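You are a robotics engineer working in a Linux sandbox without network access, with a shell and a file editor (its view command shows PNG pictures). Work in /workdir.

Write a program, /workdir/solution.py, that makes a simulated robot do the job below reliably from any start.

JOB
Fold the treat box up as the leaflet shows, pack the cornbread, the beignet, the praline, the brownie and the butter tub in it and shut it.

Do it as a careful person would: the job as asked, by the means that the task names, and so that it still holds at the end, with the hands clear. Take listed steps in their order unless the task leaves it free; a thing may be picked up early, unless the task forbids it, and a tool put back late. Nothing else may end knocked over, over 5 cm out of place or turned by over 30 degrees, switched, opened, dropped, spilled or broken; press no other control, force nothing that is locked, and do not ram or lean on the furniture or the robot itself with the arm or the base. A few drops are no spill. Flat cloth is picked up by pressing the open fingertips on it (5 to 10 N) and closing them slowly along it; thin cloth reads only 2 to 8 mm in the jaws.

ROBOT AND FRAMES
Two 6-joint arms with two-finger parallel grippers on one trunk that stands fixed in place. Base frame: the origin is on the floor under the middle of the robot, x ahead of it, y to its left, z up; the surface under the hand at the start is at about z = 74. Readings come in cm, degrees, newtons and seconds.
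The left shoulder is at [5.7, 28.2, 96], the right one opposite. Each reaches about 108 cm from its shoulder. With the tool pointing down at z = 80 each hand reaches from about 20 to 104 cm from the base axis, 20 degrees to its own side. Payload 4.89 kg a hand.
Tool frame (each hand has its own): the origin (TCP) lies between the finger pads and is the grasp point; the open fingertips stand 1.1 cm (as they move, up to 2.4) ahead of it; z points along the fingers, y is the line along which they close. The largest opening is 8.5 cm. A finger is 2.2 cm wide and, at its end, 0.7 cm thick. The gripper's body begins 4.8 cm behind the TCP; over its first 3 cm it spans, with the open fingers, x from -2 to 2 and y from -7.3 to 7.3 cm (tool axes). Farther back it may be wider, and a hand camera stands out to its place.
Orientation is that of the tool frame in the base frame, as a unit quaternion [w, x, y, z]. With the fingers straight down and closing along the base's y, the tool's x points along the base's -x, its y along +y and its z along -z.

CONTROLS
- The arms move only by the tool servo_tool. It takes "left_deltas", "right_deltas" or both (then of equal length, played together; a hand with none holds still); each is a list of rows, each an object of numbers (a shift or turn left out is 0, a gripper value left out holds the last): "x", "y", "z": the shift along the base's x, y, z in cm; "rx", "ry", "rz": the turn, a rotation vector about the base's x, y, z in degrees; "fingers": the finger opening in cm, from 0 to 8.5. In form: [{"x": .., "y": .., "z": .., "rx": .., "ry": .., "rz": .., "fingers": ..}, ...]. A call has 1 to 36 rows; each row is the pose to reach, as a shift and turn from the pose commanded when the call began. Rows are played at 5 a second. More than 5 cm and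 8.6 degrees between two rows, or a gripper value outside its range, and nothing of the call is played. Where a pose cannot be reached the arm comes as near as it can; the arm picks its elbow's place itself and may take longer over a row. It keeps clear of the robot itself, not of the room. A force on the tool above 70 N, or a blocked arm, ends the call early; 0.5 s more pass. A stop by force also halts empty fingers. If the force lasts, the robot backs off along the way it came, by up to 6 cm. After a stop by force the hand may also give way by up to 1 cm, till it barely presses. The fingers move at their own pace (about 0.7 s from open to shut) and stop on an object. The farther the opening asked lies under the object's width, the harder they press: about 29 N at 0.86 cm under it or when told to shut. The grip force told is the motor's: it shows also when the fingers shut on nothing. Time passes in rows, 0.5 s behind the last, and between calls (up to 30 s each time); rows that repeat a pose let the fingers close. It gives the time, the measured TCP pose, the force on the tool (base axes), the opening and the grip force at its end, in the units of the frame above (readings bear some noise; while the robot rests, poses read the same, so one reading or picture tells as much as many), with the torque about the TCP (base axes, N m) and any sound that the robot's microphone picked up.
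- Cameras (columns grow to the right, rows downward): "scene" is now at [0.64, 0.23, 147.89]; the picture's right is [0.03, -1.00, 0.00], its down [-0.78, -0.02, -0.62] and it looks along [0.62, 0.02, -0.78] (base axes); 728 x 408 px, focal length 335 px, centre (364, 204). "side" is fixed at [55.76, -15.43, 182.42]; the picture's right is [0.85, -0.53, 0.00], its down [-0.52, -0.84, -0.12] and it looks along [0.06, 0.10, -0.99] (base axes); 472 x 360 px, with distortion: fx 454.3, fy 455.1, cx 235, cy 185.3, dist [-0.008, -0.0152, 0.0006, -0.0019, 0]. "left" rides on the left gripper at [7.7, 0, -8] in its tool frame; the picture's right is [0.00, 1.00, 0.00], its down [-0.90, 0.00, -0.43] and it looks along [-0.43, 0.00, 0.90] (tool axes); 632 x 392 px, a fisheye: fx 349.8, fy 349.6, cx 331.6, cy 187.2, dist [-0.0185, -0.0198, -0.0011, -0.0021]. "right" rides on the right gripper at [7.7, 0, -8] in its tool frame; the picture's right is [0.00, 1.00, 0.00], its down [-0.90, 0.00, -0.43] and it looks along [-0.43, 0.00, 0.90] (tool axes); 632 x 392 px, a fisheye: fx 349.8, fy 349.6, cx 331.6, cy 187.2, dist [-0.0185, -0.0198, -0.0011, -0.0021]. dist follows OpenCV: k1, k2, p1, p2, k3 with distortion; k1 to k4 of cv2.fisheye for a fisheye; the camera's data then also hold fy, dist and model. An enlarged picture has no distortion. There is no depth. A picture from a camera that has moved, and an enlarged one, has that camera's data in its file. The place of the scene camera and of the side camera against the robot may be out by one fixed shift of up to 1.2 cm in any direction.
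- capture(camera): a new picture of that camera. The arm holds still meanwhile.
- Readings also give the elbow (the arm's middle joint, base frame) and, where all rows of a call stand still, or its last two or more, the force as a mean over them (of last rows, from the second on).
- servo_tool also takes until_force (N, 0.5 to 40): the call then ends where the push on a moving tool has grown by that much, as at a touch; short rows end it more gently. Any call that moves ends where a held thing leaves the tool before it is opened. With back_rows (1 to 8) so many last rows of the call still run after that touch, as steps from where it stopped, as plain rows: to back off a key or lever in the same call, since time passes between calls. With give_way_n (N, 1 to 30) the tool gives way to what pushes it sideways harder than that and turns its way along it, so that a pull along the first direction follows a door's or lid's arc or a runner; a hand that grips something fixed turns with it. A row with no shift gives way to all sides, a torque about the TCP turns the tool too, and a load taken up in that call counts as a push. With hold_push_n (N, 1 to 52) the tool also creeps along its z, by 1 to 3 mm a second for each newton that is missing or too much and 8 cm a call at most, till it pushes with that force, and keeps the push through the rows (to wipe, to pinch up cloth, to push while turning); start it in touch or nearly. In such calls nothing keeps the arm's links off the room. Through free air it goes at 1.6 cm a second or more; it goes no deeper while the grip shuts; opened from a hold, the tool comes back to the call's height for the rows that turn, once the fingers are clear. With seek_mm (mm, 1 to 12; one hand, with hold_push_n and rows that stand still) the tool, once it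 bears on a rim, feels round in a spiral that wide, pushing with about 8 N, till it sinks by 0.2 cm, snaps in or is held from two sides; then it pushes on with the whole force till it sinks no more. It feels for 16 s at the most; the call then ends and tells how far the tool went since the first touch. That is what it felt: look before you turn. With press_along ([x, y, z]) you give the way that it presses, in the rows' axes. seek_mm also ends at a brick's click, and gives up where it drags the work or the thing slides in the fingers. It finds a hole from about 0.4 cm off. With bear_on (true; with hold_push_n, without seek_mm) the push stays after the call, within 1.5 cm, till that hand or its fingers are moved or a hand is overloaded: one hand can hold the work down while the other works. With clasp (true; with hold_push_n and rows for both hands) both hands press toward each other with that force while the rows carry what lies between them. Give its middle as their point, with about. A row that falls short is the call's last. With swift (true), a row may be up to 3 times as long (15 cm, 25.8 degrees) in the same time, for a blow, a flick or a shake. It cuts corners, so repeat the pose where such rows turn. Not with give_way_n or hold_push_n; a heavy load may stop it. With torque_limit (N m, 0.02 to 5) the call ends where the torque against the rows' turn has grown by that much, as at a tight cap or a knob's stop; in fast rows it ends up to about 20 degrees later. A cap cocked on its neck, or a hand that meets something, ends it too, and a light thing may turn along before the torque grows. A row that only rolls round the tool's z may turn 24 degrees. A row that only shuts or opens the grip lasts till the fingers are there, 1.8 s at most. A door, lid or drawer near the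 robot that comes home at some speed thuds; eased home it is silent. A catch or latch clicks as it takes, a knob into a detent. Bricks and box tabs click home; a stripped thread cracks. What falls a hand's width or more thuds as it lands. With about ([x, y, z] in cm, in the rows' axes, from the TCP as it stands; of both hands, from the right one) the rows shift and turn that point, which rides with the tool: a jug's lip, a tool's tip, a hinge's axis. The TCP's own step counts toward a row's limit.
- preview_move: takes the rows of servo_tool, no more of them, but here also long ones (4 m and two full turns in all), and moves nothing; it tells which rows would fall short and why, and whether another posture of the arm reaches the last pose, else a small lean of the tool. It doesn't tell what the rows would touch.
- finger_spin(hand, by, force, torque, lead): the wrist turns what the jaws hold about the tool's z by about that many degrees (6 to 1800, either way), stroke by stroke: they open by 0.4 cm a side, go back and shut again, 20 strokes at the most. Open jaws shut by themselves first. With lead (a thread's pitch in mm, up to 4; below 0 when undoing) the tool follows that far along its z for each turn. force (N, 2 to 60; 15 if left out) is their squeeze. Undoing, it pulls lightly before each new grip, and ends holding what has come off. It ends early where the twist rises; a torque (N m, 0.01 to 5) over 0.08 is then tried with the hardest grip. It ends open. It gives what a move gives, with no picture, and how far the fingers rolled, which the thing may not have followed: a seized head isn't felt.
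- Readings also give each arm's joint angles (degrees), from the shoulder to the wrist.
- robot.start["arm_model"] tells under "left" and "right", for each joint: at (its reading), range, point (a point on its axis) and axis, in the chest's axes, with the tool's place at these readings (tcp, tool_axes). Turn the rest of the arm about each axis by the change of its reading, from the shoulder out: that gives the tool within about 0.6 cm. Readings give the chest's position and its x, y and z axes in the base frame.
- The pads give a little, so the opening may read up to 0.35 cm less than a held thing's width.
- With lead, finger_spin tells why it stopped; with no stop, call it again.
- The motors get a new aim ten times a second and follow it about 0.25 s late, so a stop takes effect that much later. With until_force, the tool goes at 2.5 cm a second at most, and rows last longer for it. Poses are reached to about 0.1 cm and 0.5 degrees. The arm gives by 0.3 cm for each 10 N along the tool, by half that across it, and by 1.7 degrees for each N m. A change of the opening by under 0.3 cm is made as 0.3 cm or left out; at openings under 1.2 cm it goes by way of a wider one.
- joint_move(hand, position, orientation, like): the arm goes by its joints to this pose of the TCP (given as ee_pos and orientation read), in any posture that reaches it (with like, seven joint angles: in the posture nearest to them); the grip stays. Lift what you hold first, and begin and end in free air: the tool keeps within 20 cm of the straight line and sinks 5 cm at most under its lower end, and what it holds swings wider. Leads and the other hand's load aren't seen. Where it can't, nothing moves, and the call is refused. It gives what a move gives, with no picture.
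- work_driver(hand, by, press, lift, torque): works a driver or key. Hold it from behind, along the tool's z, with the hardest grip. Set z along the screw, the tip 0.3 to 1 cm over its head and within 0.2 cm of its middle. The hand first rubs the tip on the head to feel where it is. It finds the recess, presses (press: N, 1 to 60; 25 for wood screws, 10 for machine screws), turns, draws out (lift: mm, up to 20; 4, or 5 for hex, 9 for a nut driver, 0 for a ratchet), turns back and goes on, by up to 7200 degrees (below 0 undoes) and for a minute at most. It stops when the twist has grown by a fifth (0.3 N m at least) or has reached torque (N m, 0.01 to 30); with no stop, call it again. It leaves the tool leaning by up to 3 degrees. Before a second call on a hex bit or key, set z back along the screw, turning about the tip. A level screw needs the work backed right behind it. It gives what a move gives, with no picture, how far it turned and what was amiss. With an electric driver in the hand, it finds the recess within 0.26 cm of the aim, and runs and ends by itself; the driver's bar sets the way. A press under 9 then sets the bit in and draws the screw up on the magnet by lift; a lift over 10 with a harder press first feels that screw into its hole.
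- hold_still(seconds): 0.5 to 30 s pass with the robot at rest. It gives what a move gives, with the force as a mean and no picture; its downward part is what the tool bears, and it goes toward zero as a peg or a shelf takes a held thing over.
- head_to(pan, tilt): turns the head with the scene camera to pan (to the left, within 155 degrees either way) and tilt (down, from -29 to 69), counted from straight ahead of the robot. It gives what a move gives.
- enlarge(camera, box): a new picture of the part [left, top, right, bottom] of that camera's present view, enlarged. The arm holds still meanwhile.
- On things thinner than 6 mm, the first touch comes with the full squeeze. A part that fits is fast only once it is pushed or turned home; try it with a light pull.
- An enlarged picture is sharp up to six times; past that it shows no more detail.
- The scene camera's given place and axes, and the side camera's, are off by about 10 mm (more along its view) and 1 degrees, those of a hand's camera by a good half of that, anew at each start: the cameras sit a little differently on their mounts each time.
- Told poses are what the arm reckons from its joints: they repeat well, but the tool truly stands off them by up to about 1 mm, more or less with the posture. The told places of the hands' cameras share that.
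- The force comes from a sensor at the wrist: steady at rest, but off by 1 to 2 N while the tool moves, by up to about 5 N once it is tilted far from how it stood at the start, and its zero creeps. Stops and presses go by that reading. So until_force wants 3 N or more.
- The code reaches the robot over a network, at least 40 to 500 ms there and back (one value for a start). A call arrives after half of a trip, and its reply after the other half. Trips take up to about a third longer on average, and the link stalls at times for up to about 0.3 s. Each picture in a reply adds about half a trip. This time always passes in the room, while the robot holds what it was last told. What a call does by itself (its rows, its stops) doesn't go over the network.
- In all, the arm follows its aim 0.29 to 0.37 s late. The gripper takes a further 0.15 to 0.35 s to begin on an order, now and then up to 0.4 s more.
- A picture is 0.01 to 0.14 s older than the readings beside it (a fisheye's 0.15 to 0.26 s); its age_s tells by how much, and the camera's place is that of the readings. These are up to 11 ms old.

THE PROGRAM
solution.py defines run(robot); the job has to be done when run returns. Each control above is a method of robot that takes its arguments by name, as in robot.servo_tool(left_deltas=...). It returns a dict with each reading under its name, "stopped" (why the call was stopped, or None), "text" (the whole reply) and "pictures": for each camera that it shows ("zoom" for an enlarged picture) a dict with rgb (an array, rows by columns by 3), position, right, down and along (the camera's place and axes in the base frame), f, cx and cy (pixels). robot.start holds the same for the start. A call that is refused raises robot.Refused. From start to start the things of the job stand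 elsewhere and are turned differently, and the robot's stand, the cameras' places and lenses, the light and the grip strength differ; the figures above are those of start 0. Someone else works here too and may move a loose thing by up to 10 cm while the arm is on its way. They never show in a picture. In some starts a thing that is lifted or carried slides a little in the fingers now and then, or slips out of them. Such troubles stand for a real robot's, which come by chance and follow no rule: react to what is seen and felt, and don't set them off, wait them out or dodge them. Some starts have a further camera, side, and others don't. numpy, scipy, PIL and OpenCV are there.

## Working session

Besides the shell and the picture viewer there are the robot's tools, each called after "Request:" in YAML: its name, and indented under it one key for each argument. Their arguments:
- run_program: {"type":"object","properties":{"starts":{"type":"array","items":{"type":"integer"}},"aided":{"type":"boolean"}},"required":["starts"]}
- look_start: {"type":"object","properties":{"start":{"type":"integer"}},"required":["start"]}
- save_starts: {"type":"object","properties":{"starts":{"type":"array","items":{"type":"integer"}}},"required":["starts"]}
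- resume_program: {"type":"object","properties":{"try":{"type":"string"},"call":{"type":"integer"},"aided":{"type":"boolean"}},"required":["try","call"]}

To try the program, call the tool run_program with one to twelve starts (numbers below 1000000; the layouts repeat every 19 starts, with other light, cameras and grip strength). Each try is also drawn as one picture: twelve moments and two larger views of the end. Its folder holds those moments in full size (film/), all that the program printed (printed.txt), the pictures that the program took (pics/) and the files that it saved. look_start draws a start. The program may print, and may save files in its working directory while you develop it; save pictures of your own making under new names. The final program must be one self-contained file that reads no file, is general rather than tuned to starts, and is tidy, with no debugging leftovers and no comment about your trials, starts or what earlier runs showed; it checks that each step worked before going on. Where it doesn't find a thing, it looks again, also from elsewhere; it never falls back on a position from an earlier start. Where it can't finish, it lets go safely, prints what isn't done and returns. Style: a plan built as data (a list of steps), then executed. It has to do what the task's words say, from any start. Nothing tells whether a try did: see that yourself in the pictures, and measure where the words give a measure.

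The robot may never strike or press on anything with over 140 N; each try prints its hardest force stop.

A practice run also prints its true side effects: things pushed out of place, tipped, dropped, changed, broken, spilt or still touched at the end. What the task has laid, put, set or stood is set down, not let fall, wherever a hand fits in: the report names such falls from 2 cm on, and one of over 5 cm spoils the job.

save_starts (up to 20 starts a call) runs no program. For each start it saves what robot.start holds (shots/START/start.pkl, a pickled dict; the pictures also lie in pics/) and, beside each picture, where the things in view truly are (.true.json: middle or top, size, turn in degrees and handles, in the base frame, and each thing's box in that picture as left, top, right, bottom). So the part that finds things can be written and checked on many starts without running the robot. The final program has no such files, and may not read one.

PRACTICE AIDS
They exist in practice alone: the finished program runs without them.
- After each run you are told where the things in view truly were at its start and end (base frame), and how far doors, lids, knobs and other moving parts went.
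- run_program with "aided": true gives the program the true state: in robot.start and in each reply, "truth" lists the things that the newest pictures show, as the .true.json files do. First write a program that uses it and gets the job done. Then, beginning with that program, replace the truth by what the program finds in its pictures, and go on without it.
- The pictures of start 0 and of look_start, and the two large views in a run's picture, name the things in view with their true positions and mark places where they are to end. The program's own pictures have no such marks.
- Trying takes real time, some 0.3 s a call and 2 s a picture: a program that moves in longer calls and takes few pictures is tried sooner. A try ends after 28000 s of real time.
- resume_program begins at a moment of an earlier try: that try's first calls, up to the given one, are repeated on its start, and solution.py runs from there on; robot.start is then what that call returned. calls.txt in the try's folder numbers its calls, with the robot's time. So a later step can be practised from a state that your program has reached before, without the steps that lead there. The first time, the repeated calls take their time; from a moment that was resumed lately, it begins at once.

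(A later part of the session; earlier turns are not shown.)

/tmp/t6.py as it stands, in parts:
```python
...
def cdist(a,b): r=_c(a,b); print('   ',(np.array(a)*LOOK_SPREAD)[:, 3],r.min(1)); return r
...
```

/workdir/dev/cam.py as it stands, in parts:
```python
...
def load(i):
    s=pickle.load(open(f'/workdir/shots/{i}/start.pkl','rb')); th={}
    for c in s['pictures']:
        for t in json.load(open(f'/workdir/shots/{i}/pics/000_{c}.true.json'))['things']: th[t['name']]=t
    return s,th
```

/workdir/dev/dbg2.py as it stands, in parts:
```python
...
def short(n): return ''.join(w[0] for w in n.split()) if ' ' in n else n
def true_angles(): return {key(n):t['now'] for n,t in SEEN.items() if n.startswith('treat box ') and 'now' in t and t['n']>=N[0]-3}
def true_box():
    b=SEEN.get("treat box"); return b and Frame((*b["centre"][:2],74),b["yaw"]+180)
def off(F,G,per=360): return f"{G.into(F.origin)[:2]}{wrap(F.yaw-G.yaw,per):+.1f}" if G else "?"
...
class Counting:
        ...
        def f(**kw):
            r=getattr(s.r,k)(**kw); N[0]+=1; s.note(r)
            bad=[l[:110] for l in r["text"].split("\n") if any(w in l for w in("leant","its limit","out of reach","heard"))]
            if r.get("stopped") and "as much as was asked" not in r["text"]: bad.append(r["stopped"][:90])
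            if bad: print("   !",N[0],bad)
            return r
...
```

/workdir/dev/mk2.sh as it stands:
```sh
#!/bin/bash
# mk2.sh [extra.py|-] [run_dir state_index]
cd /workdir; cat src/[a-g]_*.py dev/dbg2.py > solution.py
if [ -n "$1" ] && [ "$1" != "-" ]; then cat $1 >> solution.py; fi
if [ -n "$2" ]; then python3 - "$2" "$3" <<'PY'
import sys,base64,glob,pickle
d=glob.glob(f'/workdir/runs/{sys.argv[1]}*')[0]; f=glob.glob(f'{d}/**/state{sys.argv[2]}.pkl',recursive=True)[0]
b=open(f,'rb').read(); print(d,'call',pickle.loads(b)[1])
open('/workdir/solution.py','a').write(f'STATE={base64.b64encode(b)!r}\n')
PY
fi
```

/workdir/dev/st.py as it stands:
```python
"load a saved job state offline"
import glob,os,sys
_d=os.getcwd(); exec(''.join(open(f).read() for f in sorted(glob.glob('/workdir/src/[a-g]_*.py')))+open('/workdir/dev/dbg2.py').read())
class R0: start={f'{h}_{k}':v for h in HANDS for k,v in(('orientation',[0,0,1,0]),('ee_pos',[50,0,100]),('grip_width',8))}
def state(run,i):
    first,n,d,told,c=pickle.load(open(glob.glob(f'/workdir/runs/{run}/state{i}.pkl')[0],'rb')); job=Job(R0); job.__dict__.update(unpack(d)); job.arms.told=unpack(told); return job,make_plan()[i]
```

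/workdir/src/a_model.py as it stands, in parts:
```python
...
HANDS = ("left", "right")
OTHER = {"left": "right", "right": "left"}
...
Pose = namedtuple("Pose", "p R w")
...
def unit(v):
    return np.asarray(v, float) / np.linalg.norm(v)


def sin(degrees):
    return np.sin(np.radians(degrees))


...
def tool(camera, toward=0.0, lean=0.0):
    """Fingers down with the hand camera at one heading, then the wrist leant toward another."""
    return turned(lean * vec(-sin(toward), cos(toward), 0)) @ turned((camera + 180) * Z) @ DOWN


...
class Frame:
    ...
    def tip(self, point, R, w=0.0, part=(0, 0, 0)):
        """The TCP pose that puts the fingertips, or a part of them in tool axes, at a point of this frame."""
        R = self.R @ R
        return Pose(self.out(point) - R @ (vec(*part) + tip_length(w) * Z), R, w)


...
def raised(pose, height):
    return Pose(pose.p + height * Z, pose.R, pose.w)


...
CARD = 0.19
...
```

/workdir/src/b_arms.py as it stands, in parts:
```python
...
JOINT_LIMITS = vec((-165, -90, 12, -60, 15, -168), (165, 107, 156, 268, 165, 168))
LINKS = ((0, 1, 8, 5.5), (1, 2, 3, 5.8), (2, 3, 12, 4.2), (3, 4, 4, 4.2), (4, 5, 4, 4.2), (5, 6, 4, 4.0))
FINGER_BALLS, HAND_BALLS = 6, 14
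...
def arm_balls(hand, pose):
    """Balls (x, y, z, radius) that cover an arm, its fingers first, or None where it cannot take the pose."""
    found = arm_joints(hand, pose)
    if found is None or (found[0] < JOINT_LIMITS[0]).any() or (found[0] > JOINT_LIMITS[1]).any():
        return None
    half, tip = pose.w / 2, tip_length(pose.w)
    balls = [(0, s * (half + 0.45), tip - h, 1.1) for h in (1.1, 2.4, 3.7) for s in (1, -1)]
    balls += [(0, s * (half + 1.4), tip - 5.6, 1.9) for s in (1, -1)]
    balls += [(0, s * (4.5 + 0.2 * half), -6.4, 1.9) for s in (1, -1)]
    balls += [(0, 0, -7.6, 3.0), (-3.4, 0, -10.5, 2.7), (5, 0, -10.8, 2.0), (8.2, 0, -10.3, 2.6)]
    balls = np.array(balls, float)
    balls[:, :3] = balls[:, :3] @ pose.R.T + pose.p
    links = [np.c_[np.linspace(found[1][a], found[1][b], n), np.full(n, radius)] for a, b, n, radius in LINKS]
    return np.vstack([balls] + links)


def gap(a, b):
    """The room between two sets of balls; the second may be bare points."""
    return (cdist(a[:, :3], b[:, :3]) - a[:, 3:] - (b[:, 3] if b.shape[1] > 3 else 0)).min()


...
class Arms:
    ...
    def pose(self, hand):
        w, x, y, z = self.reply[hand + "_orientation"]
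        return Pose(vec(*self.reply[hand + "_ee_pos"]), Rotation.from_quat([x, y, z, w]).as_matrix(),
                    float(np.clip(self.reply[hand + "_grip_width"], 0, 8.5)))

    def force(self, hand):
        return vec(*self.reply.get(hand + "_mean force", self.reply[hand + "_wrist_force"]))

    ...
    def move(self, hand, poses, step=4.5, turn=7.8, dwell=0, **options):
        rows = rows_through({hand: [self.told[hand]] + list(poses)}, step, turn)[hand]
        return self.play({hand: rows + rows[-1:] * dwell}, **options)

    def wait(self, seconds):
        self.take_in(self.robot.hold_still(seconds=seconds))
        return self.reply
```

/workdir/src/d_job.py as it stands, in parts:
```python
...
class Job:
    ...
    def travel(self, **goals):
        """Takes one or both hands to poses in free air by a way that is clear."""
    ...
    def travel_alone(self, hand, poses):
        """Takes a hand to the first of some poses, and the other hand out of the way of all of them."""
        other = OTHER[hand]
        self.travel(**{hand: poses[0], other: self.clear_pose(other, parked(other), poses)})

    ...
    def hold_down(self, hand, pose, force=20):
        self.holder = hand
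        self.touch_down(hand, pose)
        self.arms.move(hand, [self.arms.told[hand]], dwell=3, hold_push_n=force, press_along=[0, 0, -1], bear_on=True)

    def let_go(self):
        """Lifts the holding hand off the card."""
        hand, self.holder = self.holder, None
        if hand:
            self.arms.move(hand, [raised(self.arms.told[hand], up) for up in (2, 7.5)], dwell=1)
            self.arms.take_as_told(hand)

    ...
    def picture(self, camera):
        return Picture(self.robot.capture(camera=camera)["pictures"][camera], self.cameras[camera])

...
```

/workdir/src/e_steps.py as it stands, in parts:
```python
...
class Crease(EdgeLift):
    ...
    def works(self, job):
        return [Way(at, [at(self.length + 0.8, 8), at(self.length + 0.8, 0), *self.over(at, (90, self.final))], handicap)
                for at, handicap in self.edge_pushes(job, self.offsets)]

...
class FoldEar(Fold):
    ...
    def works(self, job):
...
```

```bash
cd /workdir; python3 - <<'E'
s=open('src/b_arms.py').read()
s=s.replace('''LINKS = ((0, 1, 8, 5.5), (1, 2, 3, 5.8), (2, 3, 12, 4.2), (3, 4, 4, 4.2), (4, 5, 4, 4.2), (5, 6, 4, 4.0))''',
'''# For each link: its number of balls, their radius, and how far its housing stands out behind its first joint.
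LINKS = ((8, 5.5, 0), (4, 5.8, 2.2), (12, 4.2, 0), (5, 4.2, 2.6), (5, 4.2, 2.0), (5, 4.0, 2.2))''')
s=s.replace('''    links = [np.c_[np.linspace(found[1][a], found[1][b], n), np.full(n, radius)] for a, b, n, radius in LINKS]
''','''    links = [np.c_[np.linspace(a - behind * unit(b - a), b, n), np.full(n, radius)]
             for a, b, (n, radius, behind) in zip(found[1], found[1][1:], LINKS)]
''')
open('src/b_arms.py','w').write(s)
E
python3 - <<'E'
exec(open('/workdir/dev/st.py').read()); import collections
G=collections.defaultdict(list); names=list("ffffffggwwbbcc")+["up"]*8+["elb"]*4+["fore"]*12+["w1"]*5+["w2"]*5+["w3"]*5
for h,P,Q in pickle.load(open('/workdir/dev/meet.pkl','rb')):
    a=arm_balls(h,Pose(*P)); b=arm_balls(OTHER[h],Pose(*Q)); E=cdist(a[:,:3],b[:,:3])-a[:,3:]-b[:,3]; i,j=np.unravel_index(E.argmin(),E.shape); G[tuple(sorted((names[i],names[j])))].append(E.min())
for k,v in sorted(G.items()): print(*k,len(v),np.percentile(v,(0,50,100)).round(1),end=' | ')
job,step=state('048_start3',4); 
at=[w.at for w in step.works(job)]
hb=arm_balls('right',job.box.tip((0,2,CARD+1.1*sin(25)),tool(0,0,25),2.4))
print([[round(gap(b,hb),1) if b is not None else None for a in (160,137) for b in [arm_balls('left',f(a))]] for f in at])
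E
```

```text
b b 2 [-4.3 -4.  -3.6] | b c 10 [-3.3 -2.6 -0.4] | b w 6 [-4.3 -2.5 -0.4] | b w2 1 [-0.5 -0.5 -0.5] | b w3 2 [-1.  -0.7 -0.4] | c c 2 [-2.6 -2.2 -1.7] | c g 3 [-4.4 -4.4 -3.6] | c w 6 [-3.8 -2.6 -0.2] | c w2 14 [-1.6 -1.2 -0.8] | c w3 18 [-4.9 -1.3 -0.5] | g w3 1 [-1.1 -1.1 -1.1] | up w3 1 [-0.7 -0.7 -0.7] | w w 4 [-3.7 -3.2 -2.2] | w w3 1 [0.1 0.1 0.1] | w1 w2 2 [-0.7 -0.7 -0.6] | w1 w3 5 [-0.7 -0.6 -0.4] | w2 w2 3 [-0.9 -0.6 -0.2] | w2 w3 33 [-0.8 -0.4  0.3] | w3 w3 29 [-0.4  0.   0.4] | [[np.float64(-0.4), np.float64(-2.2)], [np.float64(2.1), np.float64(0.5)], [np.float64(-1.1), np.float64(-5.2)], [np.float64(-0.4), np.float64(-1.8)], [np.float64(2.1), np.float64(2.4)], [np.float64(-1.1), np.float64(-5.2)]]
```

```bash
cd /workdir; cat >> dev/dbg2.py <<'E'
def tlog(job,*what,names=("front wall","wall top","inner wall")):
    ta=true_angles(); h=[h for h in HANDS if job.arms.pose(h).p[2]<90]
    print("    ",*what,*[f"{short(n)}{ta[n]:.1f}" for n in names if n in ta],off(true_box(),job.box) if true_box() else '',*[f"{k[0]}F{np.round(job.arms.force(k)@job.box.R,1)} w{job.arms.pose(k).w:.2f}" for k in h])
E
cat > dev/x1.py <<'E'
class X1(Step):
    name="exp"
    def attempt(s,job):
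        A=job.arms; h="left"
        P=job.box.tip((0,7.25,5.65),tool(90),2.4)
        job.travel_alone(h,[raised(P,7),P]); job.picture(h); tlog(job,"before")
        job.hold_down(h,P,10); tlog(job,"10")
        for f in (20,30):
            A.move(h,[A.told[h]],dwell=5,hold_push_n=f,press_along=[0,0,-1]); tlog(job,f)
        job.let_go(); tlog(job,"off")
        g=lambda z,w,x=0: job.box.tip((x,7.22,z),tool(0),w)
        job.travel(left=g(9,2.6)); job.picture(h)
        A.move(h,[g(2.0,2.6),g(2.0,0)],step=2,dwell=5); tlog(job,"pinch")
        for z in (1.8,1.6,1.3):
            A.move(h,[g(z,0)],dwell=2); tlog(job,z)
        A.move(h,[g(1.3,2.6)],dwell=4); tlog(job,"open")
        A.move(h,[g(9,2.6)],step=2)
    def review(s,job): return True
def edit_plan(p): return p[:10]+[X1()]
E
dev/mk2.sh dev/x1.py 048_start3 10
```

```text
/workdir/runs/048_start3 call 236
```

Request:
resume_program:
  try: "048_start3"
  call: 236
  aided: true

```text
start 3: the program ran to its end; ended at 630 s after 18 calls; force stops 0; side effects: none; picture: runs/051_start3/film.png
truly, at the start (base frame, cm): treat box middle [39.3, -21.7, 74.1], turned 175.0 degrees; cornbread middle [27.9, 25.5, 75.9], turned -90.0 degrees; treat box inside top [39.3, -21.8, 74.2], turned 175.0 degrees; beignet middle [26.6, 9.5, 76.0], turned -91.0 degrees; praline middle [35.7, 20.9, 75.7], turned -74.0 degrees; brownie middle [27.3, 17.5, 75.8], turned -100.0 degrees; butter tub middle [35.1, 12.9, 75.9], turned -94.0 degrees; box leaflet middle [51.9, 20.5, 87.3], turned -90.0 degrees; door lever middle [67.2, 66.1, 102.1], turned to -0.0 degrees (shut 0.0, open 40.0); treat box left side middle [50.6, -22.8, 74.1], turned to -0.0 degrees (shut 90.0, open 0.0); treat box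 left front ear middle [51.5, -12.7, 74.1], turned to -0.0 degrees (shut 90.0, open 0.0); treat box left back ear middle [49.6, -32.9, 74.1], turned to 0.0 degrees (shut 90.0, open 0.0); teal cutting board middle [31.3, 17.2, 74.4], turned -94.0 degrees; treat box front wall middle [40.3, -11.6, 74.1], turned to -0.0 degrees (shut 90.0, open 0.0); treat box wall top middle [40.6, -8.7, 74.1], turned to -0.0 degrees (shut 90.0, open 0.0); treat box left lid wing middle [47.7, -42.9, 74.1], turned to 0.0 degrees (shut 90.0, open 0.0)
truly, at the end (base frame, cm): treat box middle [34.9, -19.1, 74.1], turned 170.0 degrees; cornbread middle [27.9, 25.5, 75.9], turned -90.0 degrees; treat box inside top [34.8, -19.3, 74.2], turned 170.0 degrees; beignet middle [26.6, 9.5, 76.0], turned -91.0 degrees; praline middle [35.7, 20.9, 75.7], turned -74.0 degrees; brownie middle [27.3, 17.5, 75.8], turned -100.0 degrees; butter tub middle [35.1, 12.9, 75.9], turned -94.0 degrees; treat box wall top middle [36.1, -12.0, 79.5], turned to 94.9 degrees (shut 90.0, open 0.0); treat box front wall middle [36.2, -11.8, 76.8], turned to 89.5 degrees (shut 90.0, open 0.0); treat box inner wall middle [36.1, -12.3, 76.8], turned to 84.3 degrees (shut 90.0, open 0.0); treat box right front ear middle [30.6, -11.0, 76.7], turned to 89.6 degrees (shut 90.0, open 0.0); treat box left front ear middle [41.7, -13.0, 76.7], turned to 89.6 degrees (shut 90.0, open 0.0); treat box right side middle [26.4, -17.6, 76.8], turned to 90.9 degrees (shut 90.0, open 0.0); treat box left side middle [43.3, -20.7, 76.8], turned to 91.0 degrees (shut 90.0, open 0.0); treat box right back ear middle [28.0, -24.6, 76.7], turned to 102.3 degrees (shut 90.0, open 0.0); treat box left back ear middle [39.2, -27.2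, 76.7], turned to 90.7 degrees (shut 90.0, open 0.0)
truly, parts that move: door lever turns from 0 (shut) to 40 (open) degrees: -0 at the start, -0 to -0 on the way, -0 at the end; treat box left side turns from 90 (shut) to 0 (open) degrees: -0 at the start, -0 to 157.4 on the way, 91 at the end; treat box left front ear turns from 90 (shut) to 0 (open) degrees: -0 at the start, -58.5 to 154.2 on the way, 89.6 at the end; treat box left back ear turns from 90 (shut) to 0 (open) degrees: 0 at the start, -58.5 to 154 on the way, 90.7 at the end; treat box front wall turns from 90 (shut) to 0 (open) degrees: -0 at the start, -0.1 to 90.5 on the way, 89.5 at the end; treat box wall top turns from 90 (shut) to 0 (open) degrees: -0 at the start, -0 to 102.7 on the way, 94.9 at the end; treat box left lid wing turns from 90 (shut) to 0 (open) degrees: 0 at the start, 0 to 0.1 on the way, 0.1 at the end; treat box lid turns from 90 (shut) to 0 (open) degrees: 0 at the start, -0.1 to 0.6 on the way, 0 at the end
10 exp #236 t595
     before fw89.7 wt73.1 iw105.7 [0.02 0.12]+0.3 lF[ 0.5 -0.1  0.5] w2.39
     10 fw89.8 wt73.5 iw105.3 [0.02 0.12]+0.3 lF[-1.1  1.3  9.3] w2.39
   ! 242 ['heard: click, click']
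     20 fw89.5 wt96.9 iw82.9 [0.08 0.34]+0.3 lF[-1.6  1.2 17.1] w2.44
     30 fw89.6 wt96.9 iw82.9 [0.18 0.35]+0.3 lF[-2.2  0.7 28.3] w2.47
     off fw89.6 wt96.9 iw82.9 [0.12 0.65]+0.3 lF[ 0.3 -0.9  0.8] w2.39
     pinch fw89.9 wt96.3 iw84.3 [ 0.17 -0.16]+0.3 lF[-0.1 -0.5 -0.2] w0.65
     1.8 fw90.0 wt96.3 iw84.3 [ 0.17 -0.16]+0.3 lF[-1.   0.3  4.4] w0.65
     1.6 fw90.0 wt96.3 iw84.3 [ 0.27 -0.14]+0.3 lF[-1.9  1.2  9.6] w0.65
     1.3 fw90.0 wt96.3 iw84.3 [ 0.27 -0.14]+0.3 lF[-1.   2.7 16.4] w0.65
     open fw89.5 wt94.9 iw84.3 [ 0.27 -0.14]+0.3 lF[ 0.1 -0.3  0.1] w2.65
ALL DONE t629
```

```bash
cd /workdir; cat > dev/x1.py <<'E'
class X1(Step):
    name="exp"
    def attempt(s,job):
        A=job.arms; h="left"
        P=job.box.tip((0,7.4,5.65),tool(90,90,8),2.4)
        job.travel_alone(h,[raised(P,7),P]); job.picture(h); tlog(job,"before")
        job.hold_down(h,P,10); tlog(job,"10")
        for f in (13,16,20,24,30):
            A.move(h,[A.told[h]],dwell=5,hold_push_n=f,press_along=[0,0,-1]); tlog(job,f)
        job.let_go(); tlog(job,"off"); A.wait(20); tlog(job,"later")
    def review(s,job): return True
def edit_plan(p): return p[:10]+[X1()]
E
dev/mk2.sh dev/x1.py 048_start3 10
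```

```text
/workdir/runs/048_start3 call 236
```

Request:
resume_program:
  try: "048_start3"
  call: 236
  aided: true

```text
start 3: the program ran to its end; ended at 640 s after 14 calls; force stops 0; side effects: none; picture: runs/052_start3/film.png
truly, at the start (base frame, cm): treat box middle [39.3, -21.7, 74.1], turned 175.0 degrees; cornbread middle [27.9, 25.5, 75.9], turned -90.0 degrees; treat box inside top [39.3, -21.8, 74.2], turned 175.0 degrees; beignet middle [26.6, 9.5, 76.0], turned -91.0 degrees; praline middle [35.7, 20.9, 75.7], turned -74.0 degrees; brownie middle [27.3, 17.5, 75.8], turned -100.0 degrees; butter tub middle [35.1, 12.9, 75.9], turned -94.0 degrees; box leaflet middle [51.9, 20.5, 87.3], turned -90.0 degrees; door lever middle [67.2, 66.1, 102.1], turned to -0.0 degrees (shut 0.0, open 40.0); treat box left side middle [50.6, -22.8, 74.1], turned to -0.0 degrees (shut 90.0, open 0.0); treat box left front ear middle [51.5, -12.7, 74.1], turned to -0.0 degrees (shut 90.0, open 0.0); treat box left back ear middle [49.6, -32.9, 74.1], turned to 0.0 degrees (shut 90.0, open 0.0); teal cutting board middle [31.3, 17.2, 74.4], turned -94.0 degrees; treat box front wall middle [40.3, -11.6, 74.1], turned to -0.0 degrees (shut 90.0, open 0.0); treat box wall top middle [40.6, -8.7, 74.1], turned to -0.0 degrees (shut 90.0, open 0.0); treat box left lid wing middle [47.7, -42.9, 74.1], turned to 0.0 degrees (shut 90.0, open 0.0)
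truly, at the end (base frame, cm): treat box middle [34.7, -18.8, 74.1], turned 170.0 degrees; cornbread middle [27.9, 25.5, 75.9], turned -90.0 degrees; treat box inside top [34.7, -18.9, 74.2], turned 170.0 degrees; beignet middle [26.6, 9.5, 76.0], turned -91.0 degrees; praline middle [35.7, 20.9, 75.7], turned -74.0 degrees; brownie middle [27.3, 17.5, 75.8], turned -100.0 degrees; butter tub middle [35.1, 12.9, 75.9], turned -94.0 degrees; treat box wall top middle [36.0, -11.7, 79.6], turned to 73.6 degrees (shut 90.0, open 0.0); treat box inner wall middle [36.0, -12.0, 77.0], turned to 104.8 degrees (shut 90.0, open 0.0); treat box front wall middle [36.1, -11.5, 76.8], turned to 89.6 degrees (shut 90.0, open 0.0); treat box right front ear middle [30.5, -10.7, 76.7], turned to 89.6 degrees (shut 90.0, open 0.0); treat box right side middle [26.3, -17.3, 76.8], turned to 91.2 degrees (shut 90.0, open 0.0); treat box left side middle [43.1, -20.4, 76.8], turned to 91.2 degrees (shut 90.0, open 0.0); treat box right back ear middle [27.9, -24.3, 76.7], turned to 102.5 degrees (shut 90.0, open 0.0); treat box left back ear middle [39.0, -26.9, 76.7], turned to 90.9 degrees (shut 90.0, open 0.0); treat box back wall middle [32.9, -28.8, 74.1], turned to -0.1 degrees (shut 90.0, open 0.0)
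truly, parts that move: door lever turns from 0 (shut) to 40 (open) degrees: -0 at the start, -0 to -0 on the way, -0 at the end; treat box left side turns from 90 (shut) to 0 (open) degrees: -0 at the start, -0 to 91.2 on the way, 91.2 at the end; treat box left front ear turns from 90 (shut) to 0 (open) degrees: -0 at the start, -0 to -0 on the way, -0 at the end; treat box left back ear turns from 90 (shut) to 0 (open) degrees: 0 at the start, 0 to 90.9 on the way, 90.9 at the end; treat box front wall turns from 90 (shut) to 0 (open) degrees: -0 at the start, -0 to 89.9 on the way, 89.6 at the end; treat box wall top turns from 90 (shut) to 0 (open) degrees: -0 at the start, -0 to 74.4 on the way, 73.6 at the end; treat box left lid wing turns from 90 (shut) to 0 (open) degrees: 0 at the start, 0 to 0 on the way, 0 at the end; treat box inner wall turns from 90 (shut) to 0 (open) degrees: 105.7 at the start, 104 to 105.7 on the way, 104.8 at the end
10 exp #236 t595
     before fw89.7 wt73.1 iw105.7 [0.02 0.12]+0.3 lF[ 0.1 -0.7  0.2] w2.37
     10 fw89.7 wt73.6 iw105.2 [0.02 0.12]+0.3 lF[-1.5  0.1  8.8] w2.39
     13 fw89.8 wt73.7 iw105.0 [0.02 0.12]+0.3 lF[-2.2  0.6 12.6] w2.39
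     16 fw89.7 wt73.9 iw104.8 [0.02 0.12]+0.3 lF[-2.4  0.2 15.7] w2.39
     20 fw89.9 wt73.8 iw104.8 [0.02 0.12]+0.3 lF[-2.2  1.2 19.2] w2.39
     24 fw89.6 wt74.2 iw104.3 [0.02 0.12]+0.3 lF[-1.8  1.2 22.8] w2.44
     30 fw89.8 wt74.4 iw104.0 [0.02 0.12]+0.3 lF[-2.6  1.7 29.2] w2.47
     off fw89.6 wt73.6 iw104.8 [0.02 0.12]+0.3 lF[-0.3 -1.1 -0.2] w2.37
     later fw89.6 wt73.6 iw104.8 [0.02 0.12]+0.3 lF[-0.6 -1.  -0.4] w2.37
ALL DONE t639
```

```bash
cd /workdir; cat > dev/x1.py <<'E'
class X1(Step):
    name="exp"
    def attempt(s,job):
        A=job.arms; h="left"
        g=lambda z,w,x=0: job.box.tip((x,7.22,z),tool(0),w)
        job.travel_alone(h,[g(9,2.6)]); job.picture(h)
        A.move(h,[g(2.0,2.6),g(2.0,0)],step=2,dwell=5); tlog(job,"pinch")
        for z in (1.85,1.7,1.5,1.3,1.1):
            A.move(h,[g(z,0)],dwell=2); tlog(job,z)
        A.move(h,[g(1.3,2.6)],dwell=4); tlog(job,"open")
        A.move(h,[g(9,2.6)],step=2); A.wait(20); tlog(job,"later")
    def review(s,job): return True
def edit_plan(p): return p[:10]+[X1()]
E
dev/mk2.sh dev/x1.py 048_start3 10
```

```text
/workdir/runs/048_start3 call 236
```

Request:
resume_program:
  try: "048_start3"
  call: 236
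  aided: true

```text
start 3: the program ran to its end; ended at 638 s after 13 calls; force stops 0; side effects: none; picture: runs/053_start3/film.png
truly, at the start (base frame, cm): treat box middle [39.3, -21.7, 74.1], turned 175.0 degrees; cornbread middle [27.9, 25.5, 75.9], turned -90.0 degrees; treat box inside top [39.3, -21.8, 74.2], turned 175.0 degrees; beignet middle [26.6, 9.5, 76.0], turned -91.0 degrees; praline middle [35.7, 20.9, 75.7], turned -74.0 degrees; brownie middle [27.3, 17.5, 75.8], turned -100.0 degrees; butter tub middle [35.1, 12.9, 75.9], turned -94.0 degrees; box leaflet middle [51.9, 20.5, 87.3], turned -90.0 degrees; door lever middle [67.2, 66.1, 102.1], turned to -0.0 degrees (shut 0.0, open 40.0); treat box left side middle [50.6, -22.8, 74.1], turned to -0.0 degrees (shut 90.0, open 0.0); treat box left front ear middle [51.5, -12.7, 74.1], turned to -0.0 degrees (shut 90.0, open 0.0); treat box left back ear middle [49.6, -32.9, 74.1], turned to 0.0 degrees (shut 90.0, open 0.0); teal cutting board middle [31.3, 17.2, 74.4], turned -94.0 degrees; treat box front wall middle [40.3, -11.6, 74.1], turned to -0.0 degrees (shut 90.0, open 0.0); treat box wall top middle [40.6, -8.7, 74.1], turned to -0.0 degrees (shut 90.0, open 0.0); treat box left lid wing middle [47.7, -42.9, 74.1], turned to 0.0 degrees (shut 90.0, open 0.0)
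truly, at the end (base frame, cm): treat box middle [34.7, -19.1, 74.1], turned 170.0 degrees; cornbread middle [27.9, 25.5, 75.9], turned -90.0 degrees; treat box inside top [34.6, -19.2, 74.2], turned 170.0 degrees; beignet middle [26.6, 9.5, 76.0], turned -91.0 degrees; praline middle [35.7, 20.9, 75.7], turned -74.0 degrees; brownie middle [27.3, 17.5, 75.8], turned -100.0 degrees; butter tub middle [35.1, 12.9, 75.9], turned -94.0 degrees; treat box wall top middle [36.0, -12.0, 79.5], turned to 80.0 degrees (shut 90.0, open 0.0); treat box inner wall middle [35.9, -12.2, 76.9], turned to 99.2 degrees (shut 90.0, open 0.0); treat box front wall middle [36.0, -11.7, 76.8], turned to 89.6 degrees (shut 90.0, open 0.0); treat box right front ear middle [30.4, -11.0, 76.7], turned to 89.6 degrees (shut 90.0, open 0.0); treat box right side middle [26.3, -17.6, 76.8], turned to 91.2 degrees (shut 90.0, open 0.0); treat box left side middle [43.1, -20.6, 76.8], turned to 91.2 degrees (shut 90.0, open 0.0); treat box right back ear middle [27.8, -24.6, 76.7], turned to 102.4 degrees (shut 90.0, open 0.0); treat box left back ear middle [38.9, -27.2, 76.7], turned to 90.8 degrees (shut 90.0, open 0.0); treat box back wall middle [32.8, -29.1, 74.1], turned to -0.0 degrees (shut 90.0, open 0.0)
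truly, parts that move: door lever turns from 0 (shut) to 40 (open) degrees: -0 at the start, -0 to -0 on the way, -0 at the end; treat box left side turns from 90 (shut) to 0 (open) degrees: -0 at the start, -0 to 91.2 on the way, 91.2 at the end; treat box left front ear turns from 90 (shut) to 0 (open) degrees: -0 at the start, -0 to -0 on the way, -0 at the end; treat box left back ear turns from 90 (shut) to 0 (open) degrees: 0 at the start, 0 to 90.9 on the way, 90.8 at the end; treat box front wall turns from 90 (shut) to 0 (open) degrees: -0 at the start, -0 to 90 on the way, 89.6 at the end; treat box wall top turns from 90 (shut) to 0 (open) degrees: -0 at the start, -0 to 80 on the way, 80 at the end; treat box left lid wing turns from 90 (shut) to 0 (open) degrees: 0 at the start, 0 to 0 on the way, 0 at the end; treat box inner wall turns from 90 (shut) to 0 (open) degrees: 105.7 at the start, 99.2 to 106 on the way, 99.2 at the end
10 exp #236 t595
     pinch fw89.8 wt74.3 iw106.0 [ 0.07 -0.17]+0.3 lF[-0.  -0.4  1.1] w0.65
     1.85 fw89.8 wt74.3 iw106.0 [ 0.07 -0.17]+0.3 lF[-0.3 -0.1  3.6] w0.65
     1.7 fw89.8 wt74.4 iw106.0 [ 0.07 -0.17]+0.3 lF[-0.7  0.3  6.6] w0.65
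     1.5 fw90.0 wt74.4 iw106.0 [-0.03 -0.19]+0.3 lF[ 1.   1.1 10.9] w0.65
     1.3 fw90.0 wt74.5 iw105.9 [ 0.07 -0.17]+0.3 lF[-2.7  2.1 16.2] w0.65
     1.1 fw90.0 wt74.7 iw105.7 [ 0.07 -0.17]+0.3 lF[-1.1  3.1 20.4] w0.65
     open fw89.6 wt80.0 iw99.2 [ 0.07 -0.17]+0.3 lF[-0.  -0.2  0.6] w2.60
     later fw89.6 wt80.0 iw99.2 [ 0.07 -0.17]+0.3 lF[-0.4 -0.4  0.1] w2.60
ALL DONE t637
```

```bash
cd /workdir; cat > dev/x1.py <<'E'
class X1(Step):
    name="exp"
    def attempt(s,job):
        A=job.arms; h="left"
        g=lambda z,w,x=0: job.box.tip((x,7.22,z),tool(0),w)
        job.travel_alone(h,[g(9,2.6)]); job.picture(h)
        for k in range(3):
            A.move(h,[g(2.4,1.6),g(2.4,0)],step=2,dwell=4); tlog(job,"pinch")
            A.move(h,[g(1.5,0)],step=0.3,dwell=1)
            A.move(h,[g(1.5,1.6)],dwell=4); tlog(job,"open")
        A.move(h,[g(9,2.6)],step=2)
        P=job.box.tip((0,7.2,5.65),tool(90,90,8),2.4)
        job.travel(left=raised(P,7)); job.picture(h)
        job.hold_down(h,P,8); tlog(job,"8")
        for f in (12,16,20,25):
            A.move(h,[A.told[h]],dwell=5,hold_push_n=f,press_along=[0,0,-1]); tlog(job,f)
        job.let_go(); tlog(job,"off")
    def review(s,job): return True
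def edit_plan(p): return p[:10]+[X1()]
E
dev/mk2.sh dev/x1.py 048_start3 10
```

```text
/workdir/runs/048_start3 call 236
```

Request:
resume_program:
  try: "048_start3"
  call: 236
  aided: true

```text
start 3: the program ran to its end; ended at 649 s after 24 calls; force stops 0; side effects: none; picture: runs/054_start3/film.png
truly, at the start (base frame, cm): treat box middle [39.3, -21.7, 74.1], turned 175.0 degrees; cornbread middle [27.9, 25.5, 75.9], turned -90.0 degrees; treat box inside top [39.3, -21.8, 74.2], turned 175.0 degrees; beignet middle [26.6, 9.5, 76.0], turned -91.0 degrees; praline middle [35.7, 20.9, 75.7], turned -74.0 degrees; brownie middle [27.3, 17.5, 75.8], turned -100.0 degrees; butter tub middle [35.1, 12.9, 75.9], turned -94.0 degrees; box leaflet middle [51.9, 20.5, 87.3], turned -90.0 degrees; door lever middle [67.2, 66.1, 102.1], turned to -0.0 degrees (shut 0.0, open 40.0); treat box left side middle [50.6, -22.8, 74.1], turned to -0.0 degrees (shut 90.0, open 0.0); treat box left front ear middle [51.5, -12.7, 74.1], turned to -0.0 degrees (shut 90.0, open 0.0); treat box left back ear middle [49.6, -32.9, 74.1], turned to 0.0 degrees (shut 90.0, open 0.0); teal cutting board middle [31.3, 17.2, 74.4], turned -94.0 degrees; treat box front wall middle [40.3, -11.6, 74.1], turned to -0.0 degrees (shut 90.0, open 0.0); treat box wall top middle [40.6, -8.7, 74.1], turned to -0.0 degrees (shut 90.0, open 0.0); treat box left lid wing middle [47.7, -42.9, 74.1], turned to 0.0 degrees (shut 90.0, open 0.0)
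truly, at the end (base frame, cm): treat box middle [34.7, -19.1, 74.1], turned 170.0 degrees; cornbread middle [27.9, 25.5, 75.9], turned -90.0 degrees; treat box inside top [34.7, -19.2, 74.2], turned 170.0 degrees; beignet middle [26.6, 9.5, 76.0], turned -91.0 degrees; praline middle [35.7, 20.9, 75.7], turned -74.0 degrees; brownie middle [27.3, 17.5, 75.8], turned -100.0 degrees; butter tub middle [35.1, 12.9, 75.9], turned -94.0 degrees; treat box wall top middle [36.1, -12.0, 79.5], turned to 88.0 degrees (shut 90.0, open 0.0); treat box inner wall middle [36.0, -12.3, 76.9], turned to 91.2 degrees (shut 90.0, open 0.0); treat box front wall middle [36.1, -11.8, 76.8], turned to 89.5 degrees (shut 90.0, open 0.0); treat box right front ear middle [30.5, -11.0, 76.7], turned to 89.6 degrees (shut 90.0, open 0.0); treat box right side middle [26.3, -17.6, 76.8], turned to 91.1 degrees (shut 90.0, open 0.0); treat box left side middle [43.1, -20.7, 76.8], turned to 91.2 degrees (shut 90.0, open 0.0); treat box right back ear middle [27.9, -24.6, 76.7], turned to 102.4 degrees (shut 90.0, open 0.0); treat box left back ear middle [39.0, -27.2, 76.7], turned to 90.7 degrees (shut 90.0, open 0.0); treat box back wall middle [32.9, -29.1, 74.1], turned to -0.2 degrees (shut 90.0, open 0.0)
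truly, parts that move: door lever turns from 0 (shut) to 40 (open) degrees: -0 at the start, -0 to -0 on the way, -0 at the end; treat box left side turns from 90 (shut) to 0 (open) degrees: -0 at the start, -0 to 91.2 on the way, 91.2 at the end; treat box left front ear turns from 90 (shut) to 0 (open) degrees: -0 at the start, -0 to -0 on the way, -0 at the end; treat box left back ear turns from 90 (shut) to 0 (open) degrees: 0 at the start, 0 to 90.9 on the way, 90.7 at the end; treat box front wall turns from 90 (shut) to 0 (open) degrees: -0 at the start, -0 to 90.5 on the way, 89.5 at the end; treat box wall top turns from 90 (shut) to 0 (open) degrees: -0 at the start, -0 to 88 on the way, 88 at the end; treat box left lid wing turns from 90 (shut) to 0 (open) degrees: 0 at the start, 0 to 0 on the way, 0 at the end; treat box inner wall turns from 90 (shut) to 0 (open) degrees: 105.7 at the start, 91.2 to 106.2 on the way, 91.2 at the end
10 exp #236 t595
     pinch fw89.8 wt74.1 iw106.2 [-0.03 -0.19]+0.3 lF[-0.  -0.2  1.2] w0.65
     open fw89.6 wt79.9 iw99.2 [ 0.07 -0.17]+0.3 lF[ 0.1 -0.1 -0.2] w1.61
     pinch fw89.6 wt81.0 iw99.4 [ 0.07 -0.17]+0.3 lF[-0.8 -0.4  0.1] w0.65
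     open fw89.6 wt81.5 iw97.7 [ 0.07 -0.17]+0.3 lF[-0.3 -0.3  0.3] w1.64
     pinch fw89.7 wt82.2 iw98.3 [ 0.07 -0.17]+0.3 lF[ 0.8  0.1 -0.9] w0.65
     open fw89.5 wt82.4 iw96.8 [ 0.07 -0.17]+0.3 lF[ 0.6 -0.6  0.2] w1.64
     8 fw89.5 wt87.4 iw91.8 [ 0.07 -0.17]+0.3 lF[-1.5  0.3  7. ] w2.37
   ! 254 ['heard: click, click']
     12 fw89.5 wt88.0 iw91.2 [ 0.07 -0.17]-0.7 lF[-2.  -0.2 11.1] w2.37
     16 fw90.3 wt88.0 iw91.2 [ 0.07 -0.17]-0.7 lF[-2.8  0.  15.4] w2.37
     20 fw90.4 wt88.0 iw91.2 [ 0.07 -0.17]-0.7 lF[-3.5 -0.1 19.8] w2.39
     25 fw90.5 wt88.0 iw91.2 [ 0.07 -0.17]-0.7 lF[-3.6  0.7 24.2] w2.39
     off fw89.5 wt88.0 iw91.2 [ 0.07 -0.17]+0.3 lF[-0.2 -0.8 -0.5] w2.31
ALL DONE t647
```

```bash
cd /workdir; ls; wc -l src/*.py; cat dev/mk2.sh; cat dev/dbg2.py; cat dev/x1.py
```

```text
dev
pics
runs
shots
solution.py
src
start0
  208 src/a_model.py
  194 src/b_arms.py
  256 src/c_vision.py
  198 src/d_job.py
  520 src/e_steps.py
  124 src/f_pack.py
   46 src/g_plan.py
 1546 total
#!/bin/bash
# mk2.sh [extra.py|-] [run_dir state_index]
cd /workdir; cat src/[a-g]_*.py dev/dbg2.py > solution.py
if [ -n "$1" ] && [ "$1" != "-" ]; then cat $1 >> solution.py; fi
if [ -n "$2" ]; then python3 - "$2" "$3" <<'PY'
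import sys,base64,glob,pickle
d=glob.glob(f'/workdir/runs/{sys.argv[1]}*')[0]; f=glob.glob(f'{d}/**/state{sys.argv[2]}.pkl',recursive=True)[0]
b=open(f,'rb').read(); print(d,'call',pickle.loads(b)[1])
open('/workdir/solution.py','a').write(f'STATE={base64.b64encode(b)!r}\n')
PY
fi


import pickle, base64, time
np.set_printoptions(precision=2, suppress=True, linewidth=200)
SEEN={}; N=[0]; T=[0]; STATE=None; VERB=[False]
def key(n): return n[10:].replace('left','far').replace('right','near').replace('lid wing','wing').replace('lid flap','flap')
def short(n): return ''.join(w[0] for w in n.split()) if ' ' in n else n
def true_angles(): return {key(n):t['now'] for n,t in SEEN.items() if n.startswith('treat box ') and 'now' in t and t['n']>=N[0]-3}
def true_box():
    b=SEEN.get("treat box"); return b and Frame((*b["centre"][:2],74),b["yaw"]+180)
def off(F,G,per=360): return f"{G.into(F.origin)[:2]}{wrap(F.yaw-G.yaw,per):+.1f}" if G else "?"
def true_food(n):
    t=SEEN.get(n); return t and Frame((*t['centre'][:2],74.8),t['yaw'])
class Counting:
    def __init__(s,robot):
        s.r=robot; s.start=robot.start; s.Refused=robot.Refused; s.note(robot.start)
    def note(s,r):
        for t in r.get("truth") or []: SEEN[t["name"]]=dict(t,n=N[0])
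        T[0]=r.get("t",T[0])
    def __getattr__(s,k):
        if k.startswith('__'): raise AttributeError(k)
        def f(**kw):
            r=getattr(s.r,k)(**kw); N[0]+=1; s.note(r)
            bad=[l[:110] for l in r["text"].split("\n") if any(w in l for w in("leant","its limit","out of reach","heard"))]
            if r.get("stopped") and "as much as was asked" not in r["text"]: bad.append(r["stopped"][:90])
            if bad: print("   !",N[0],bad)
            return r
        return f
def wrapm(cls,name,after):
    old=getattr(cls,name)
    def new(self,*a,**k):
        r=old(self,*a,**k); after(r,self,*a,**k); return r
    setattr(cls,name,new)
LASTM=[0,0]
def _m(r,self,box,angles,within=0.25): LASTM[:]=[r,int(np.sum(np.abs(self.misfit(box,angles))<4))]
wrapm(Outline,'match',_m)
def _i(r,job,unsure=()):
    ta=true_angles(); o=[f"{short(n)}{job.angles.get(n,0):.0f}/{ta[n]:.0f}" if n in ta else f"{short(n)}{job.angles.get(n,0):.0f}" for n in PANELS if n in unsure or (n in ta and abs(ta[n]-job.angles.get(n,0))>7)]
    print(f"   saw {off(job.box,true_box())} m{LASTM[0]:.2f}/{LASTM[1]}",*o)
wrapm(Job,'inspect',_i)
wrapm(Job,'confirm_box',lambda r,job:(LASTM[0]<0.75 or LASTM[1]<100) and print(f"   confirm m{LASTM[0]:.2f}/{LASTM[1]} {off(job.box,true_box())}"))
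wrapm(Survey,'attempt',lambda r,s,job:print(f"   survey {off(job.box,true_box())} m{LASTM[0]:.2f} box",job.room.table.into(job.box.origin)[:2],round(wrap(job.box.yaw-job.room.table.yaw)),"board",off(job.board,true_food('teal cutting board'),90)))
REH=[0]
_bp=Slide.best_place
def _best(self,job):
    REH[0]=1; r=_bp(self,job); REH[0]=0; print("   goal",job.room.table.into(r.origin)[:2],round(wrap(r.yaw-job.room.table.yaw))); return r
Slide.best_place=_best
def _st(s,self,job):
    def d(P): R=job.box.R.T@P.R; return f"cam{heading(R[:,0]):.0f} lean{np.degrees(np.arccos(np.clip(-R[2,2],-1,1))):.0f}@{heading(-R[:,2]):.0f}"
    if not REH[0] and (VERB[0] or s.room<1): print(f"   stance {s.room:.1f}",*((s.hand,d(s.work.poses[0]),"hold",job.box.into(s.hold.poses[1].p+s.hold.poses[1].R[:,2]*2.4)[:2].round(0),d(s.hold.poses[1])) if s.hand else ()))
wrapm(Fold,'stance',_st)
wrapm(Pack,'hover',lambda g,s,job:print(f"   hover {off(job.foods[s.item],true_food(s.item),90)} {g.hand} score{g.score:.1f} turn{g.turn} lean{g.lean} open{g.opening:.1f}"))
wrapm(Pack,'grip',lambda w,s,job,g:print(f"   grip {w:.2f} reads {job.arms.pose(g.hand).w:.2f} {job.arms.reply[g.hand+'_finger_force']}N"))
def _pk(r,s,job):
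    t=SEEN.get(s.item)
    if t: print("   put",job.box.into(t['centre'])-(*s.food.slot[:2],0),'tilt',t['tilt'],'age',N[0]-t['n'])
wrapm(Pack,'review',_pk)
def zoom(job,p=(0,0,2),rad=14,cam="scene"):
    c=job.robot.capture(camera=cam)["pictures"][cam]
    d=job.box.out(p)-c["position"]; z=d@c["along"]
    u=c["cx"]+c["f"]*(d@c["right"])/z; v=c["cy"]+c["f"]*(d@c["down"])/z; k=rad*c["f"]/z; H,W=c["rgb"].shape[:2]
    job.robot.enlarge(camera=cam,box=[int(max(0,u-k*W/H)),int(max(0,v-k)),int(min(W,u+k*W/H)),int(min(H,v+k))])
def pack(x):
    if isinstance(x,Frame): return ('F',x.origin,x.yaw)
    if isinstance(x,Room): return ('R',pack(x.table))
    if isinstance(x,Camera): return ('C',x.__dict__)
    if isinstance(x,Pose): return ('P',*x)
    if isinstance(x,dict): return {k:pack(v) for k,v in x.items()}
    return x
def unpack(x):
    if isinstance(x,dict): return {k:unpack(v) for k,v in x.items()}
    if isinstance(x,tuple):
        if x[0]=='C': c=Camera(1,1); c.__dict__.update(x[1]); return c
        return {'F':Frame,'P':Pose,'R':lambda t:Room(unpack(t))}[x[0]](*x[1:])
    return x
def edit_plan(plan): return plan
def run(robot):
    job=Job(Counting(robot)); plan=edit_plan(make_plan()); first=0
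    if STATE:
        first,N[0],d,told,job.arms.clicks=pickle.loads(base64.b64decode(STATE)); job.__dict__.update(unpack(d)); job.arms.told=unpack(told)
    for i,step in list(enumerate(plan))[first:]:
        pickle.dump((i,N[0],pack({k:v for k,v in job.__dict__.items() if k not in('robot','arms')}),pack(job.arms.told),job.arms.clicks),open(f"state{i}.pkl","wb"))
        print(f"{i} {step.name[:34]} #{N[0]} t{T[0]:.0f}")
        if not carry_out(job,step): print("GAVE UP"); survives(job,Job.back_off); break
    else: print("ALL DONE",f"t{T[0]:.0f}")
    if job.box: zoom(job)
def tlog(job,*what,names=("front wall","wall top","inner wall")):
    ta=true_angles(); h=[h for h in HANDS if job.arms.pose(h).p[2]<90]
    print("    ",*what,*[f"{short(n)}{ta[n]:.1f}" for n in names if n in ta],off(true_box(),job.box) if true_box() else '',*[f"{k[0]}F{np.round(job.arms.force(k)@job.box.R,1)} w{job.arms.pose(k).w:.2f}" for k in h])
class X1(Step):
    name="exp"
    def attempt(s,job):
        A=job.arms; h="left"
        g=lambda z,w,x=0: job.box.tip((x,7.22,z),tool(0),w)
        job.travel_alone(h,[g(9,2.6)]); job.picture(h)
        for k in range(3):
            A.move(h,[g(2.4,1.6),g(2.4,0)],step=2,dwell=4); tlog(job,"pinch")
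            A.move(h,[g(1.5,0)],step=0.3,dwell=1)
            A.move(h,[g(1.5,1.6)],dwell=4); tlog(job,"open")
        A.move(h,[g(9,2.6)],step=2)
        P=job.box.tip((0,7.2,5.65),tool(90,90,8),2.4)
        job.travel(left=raised(P,7)); job.picture(h)
        job.hold_down(h,P,8); tlog(job,"8")
        for f in (12,16,20,25):
            A.move(h,[A.told[h]],dwell=5,hold_push_n=f,press_along=[0,0,-1]); tlog(job,f)
        job.let_go(); tlog(job,"off")
    def review(s,job): return True
def edit_plan(p): return p[:10]+[X1()]
```

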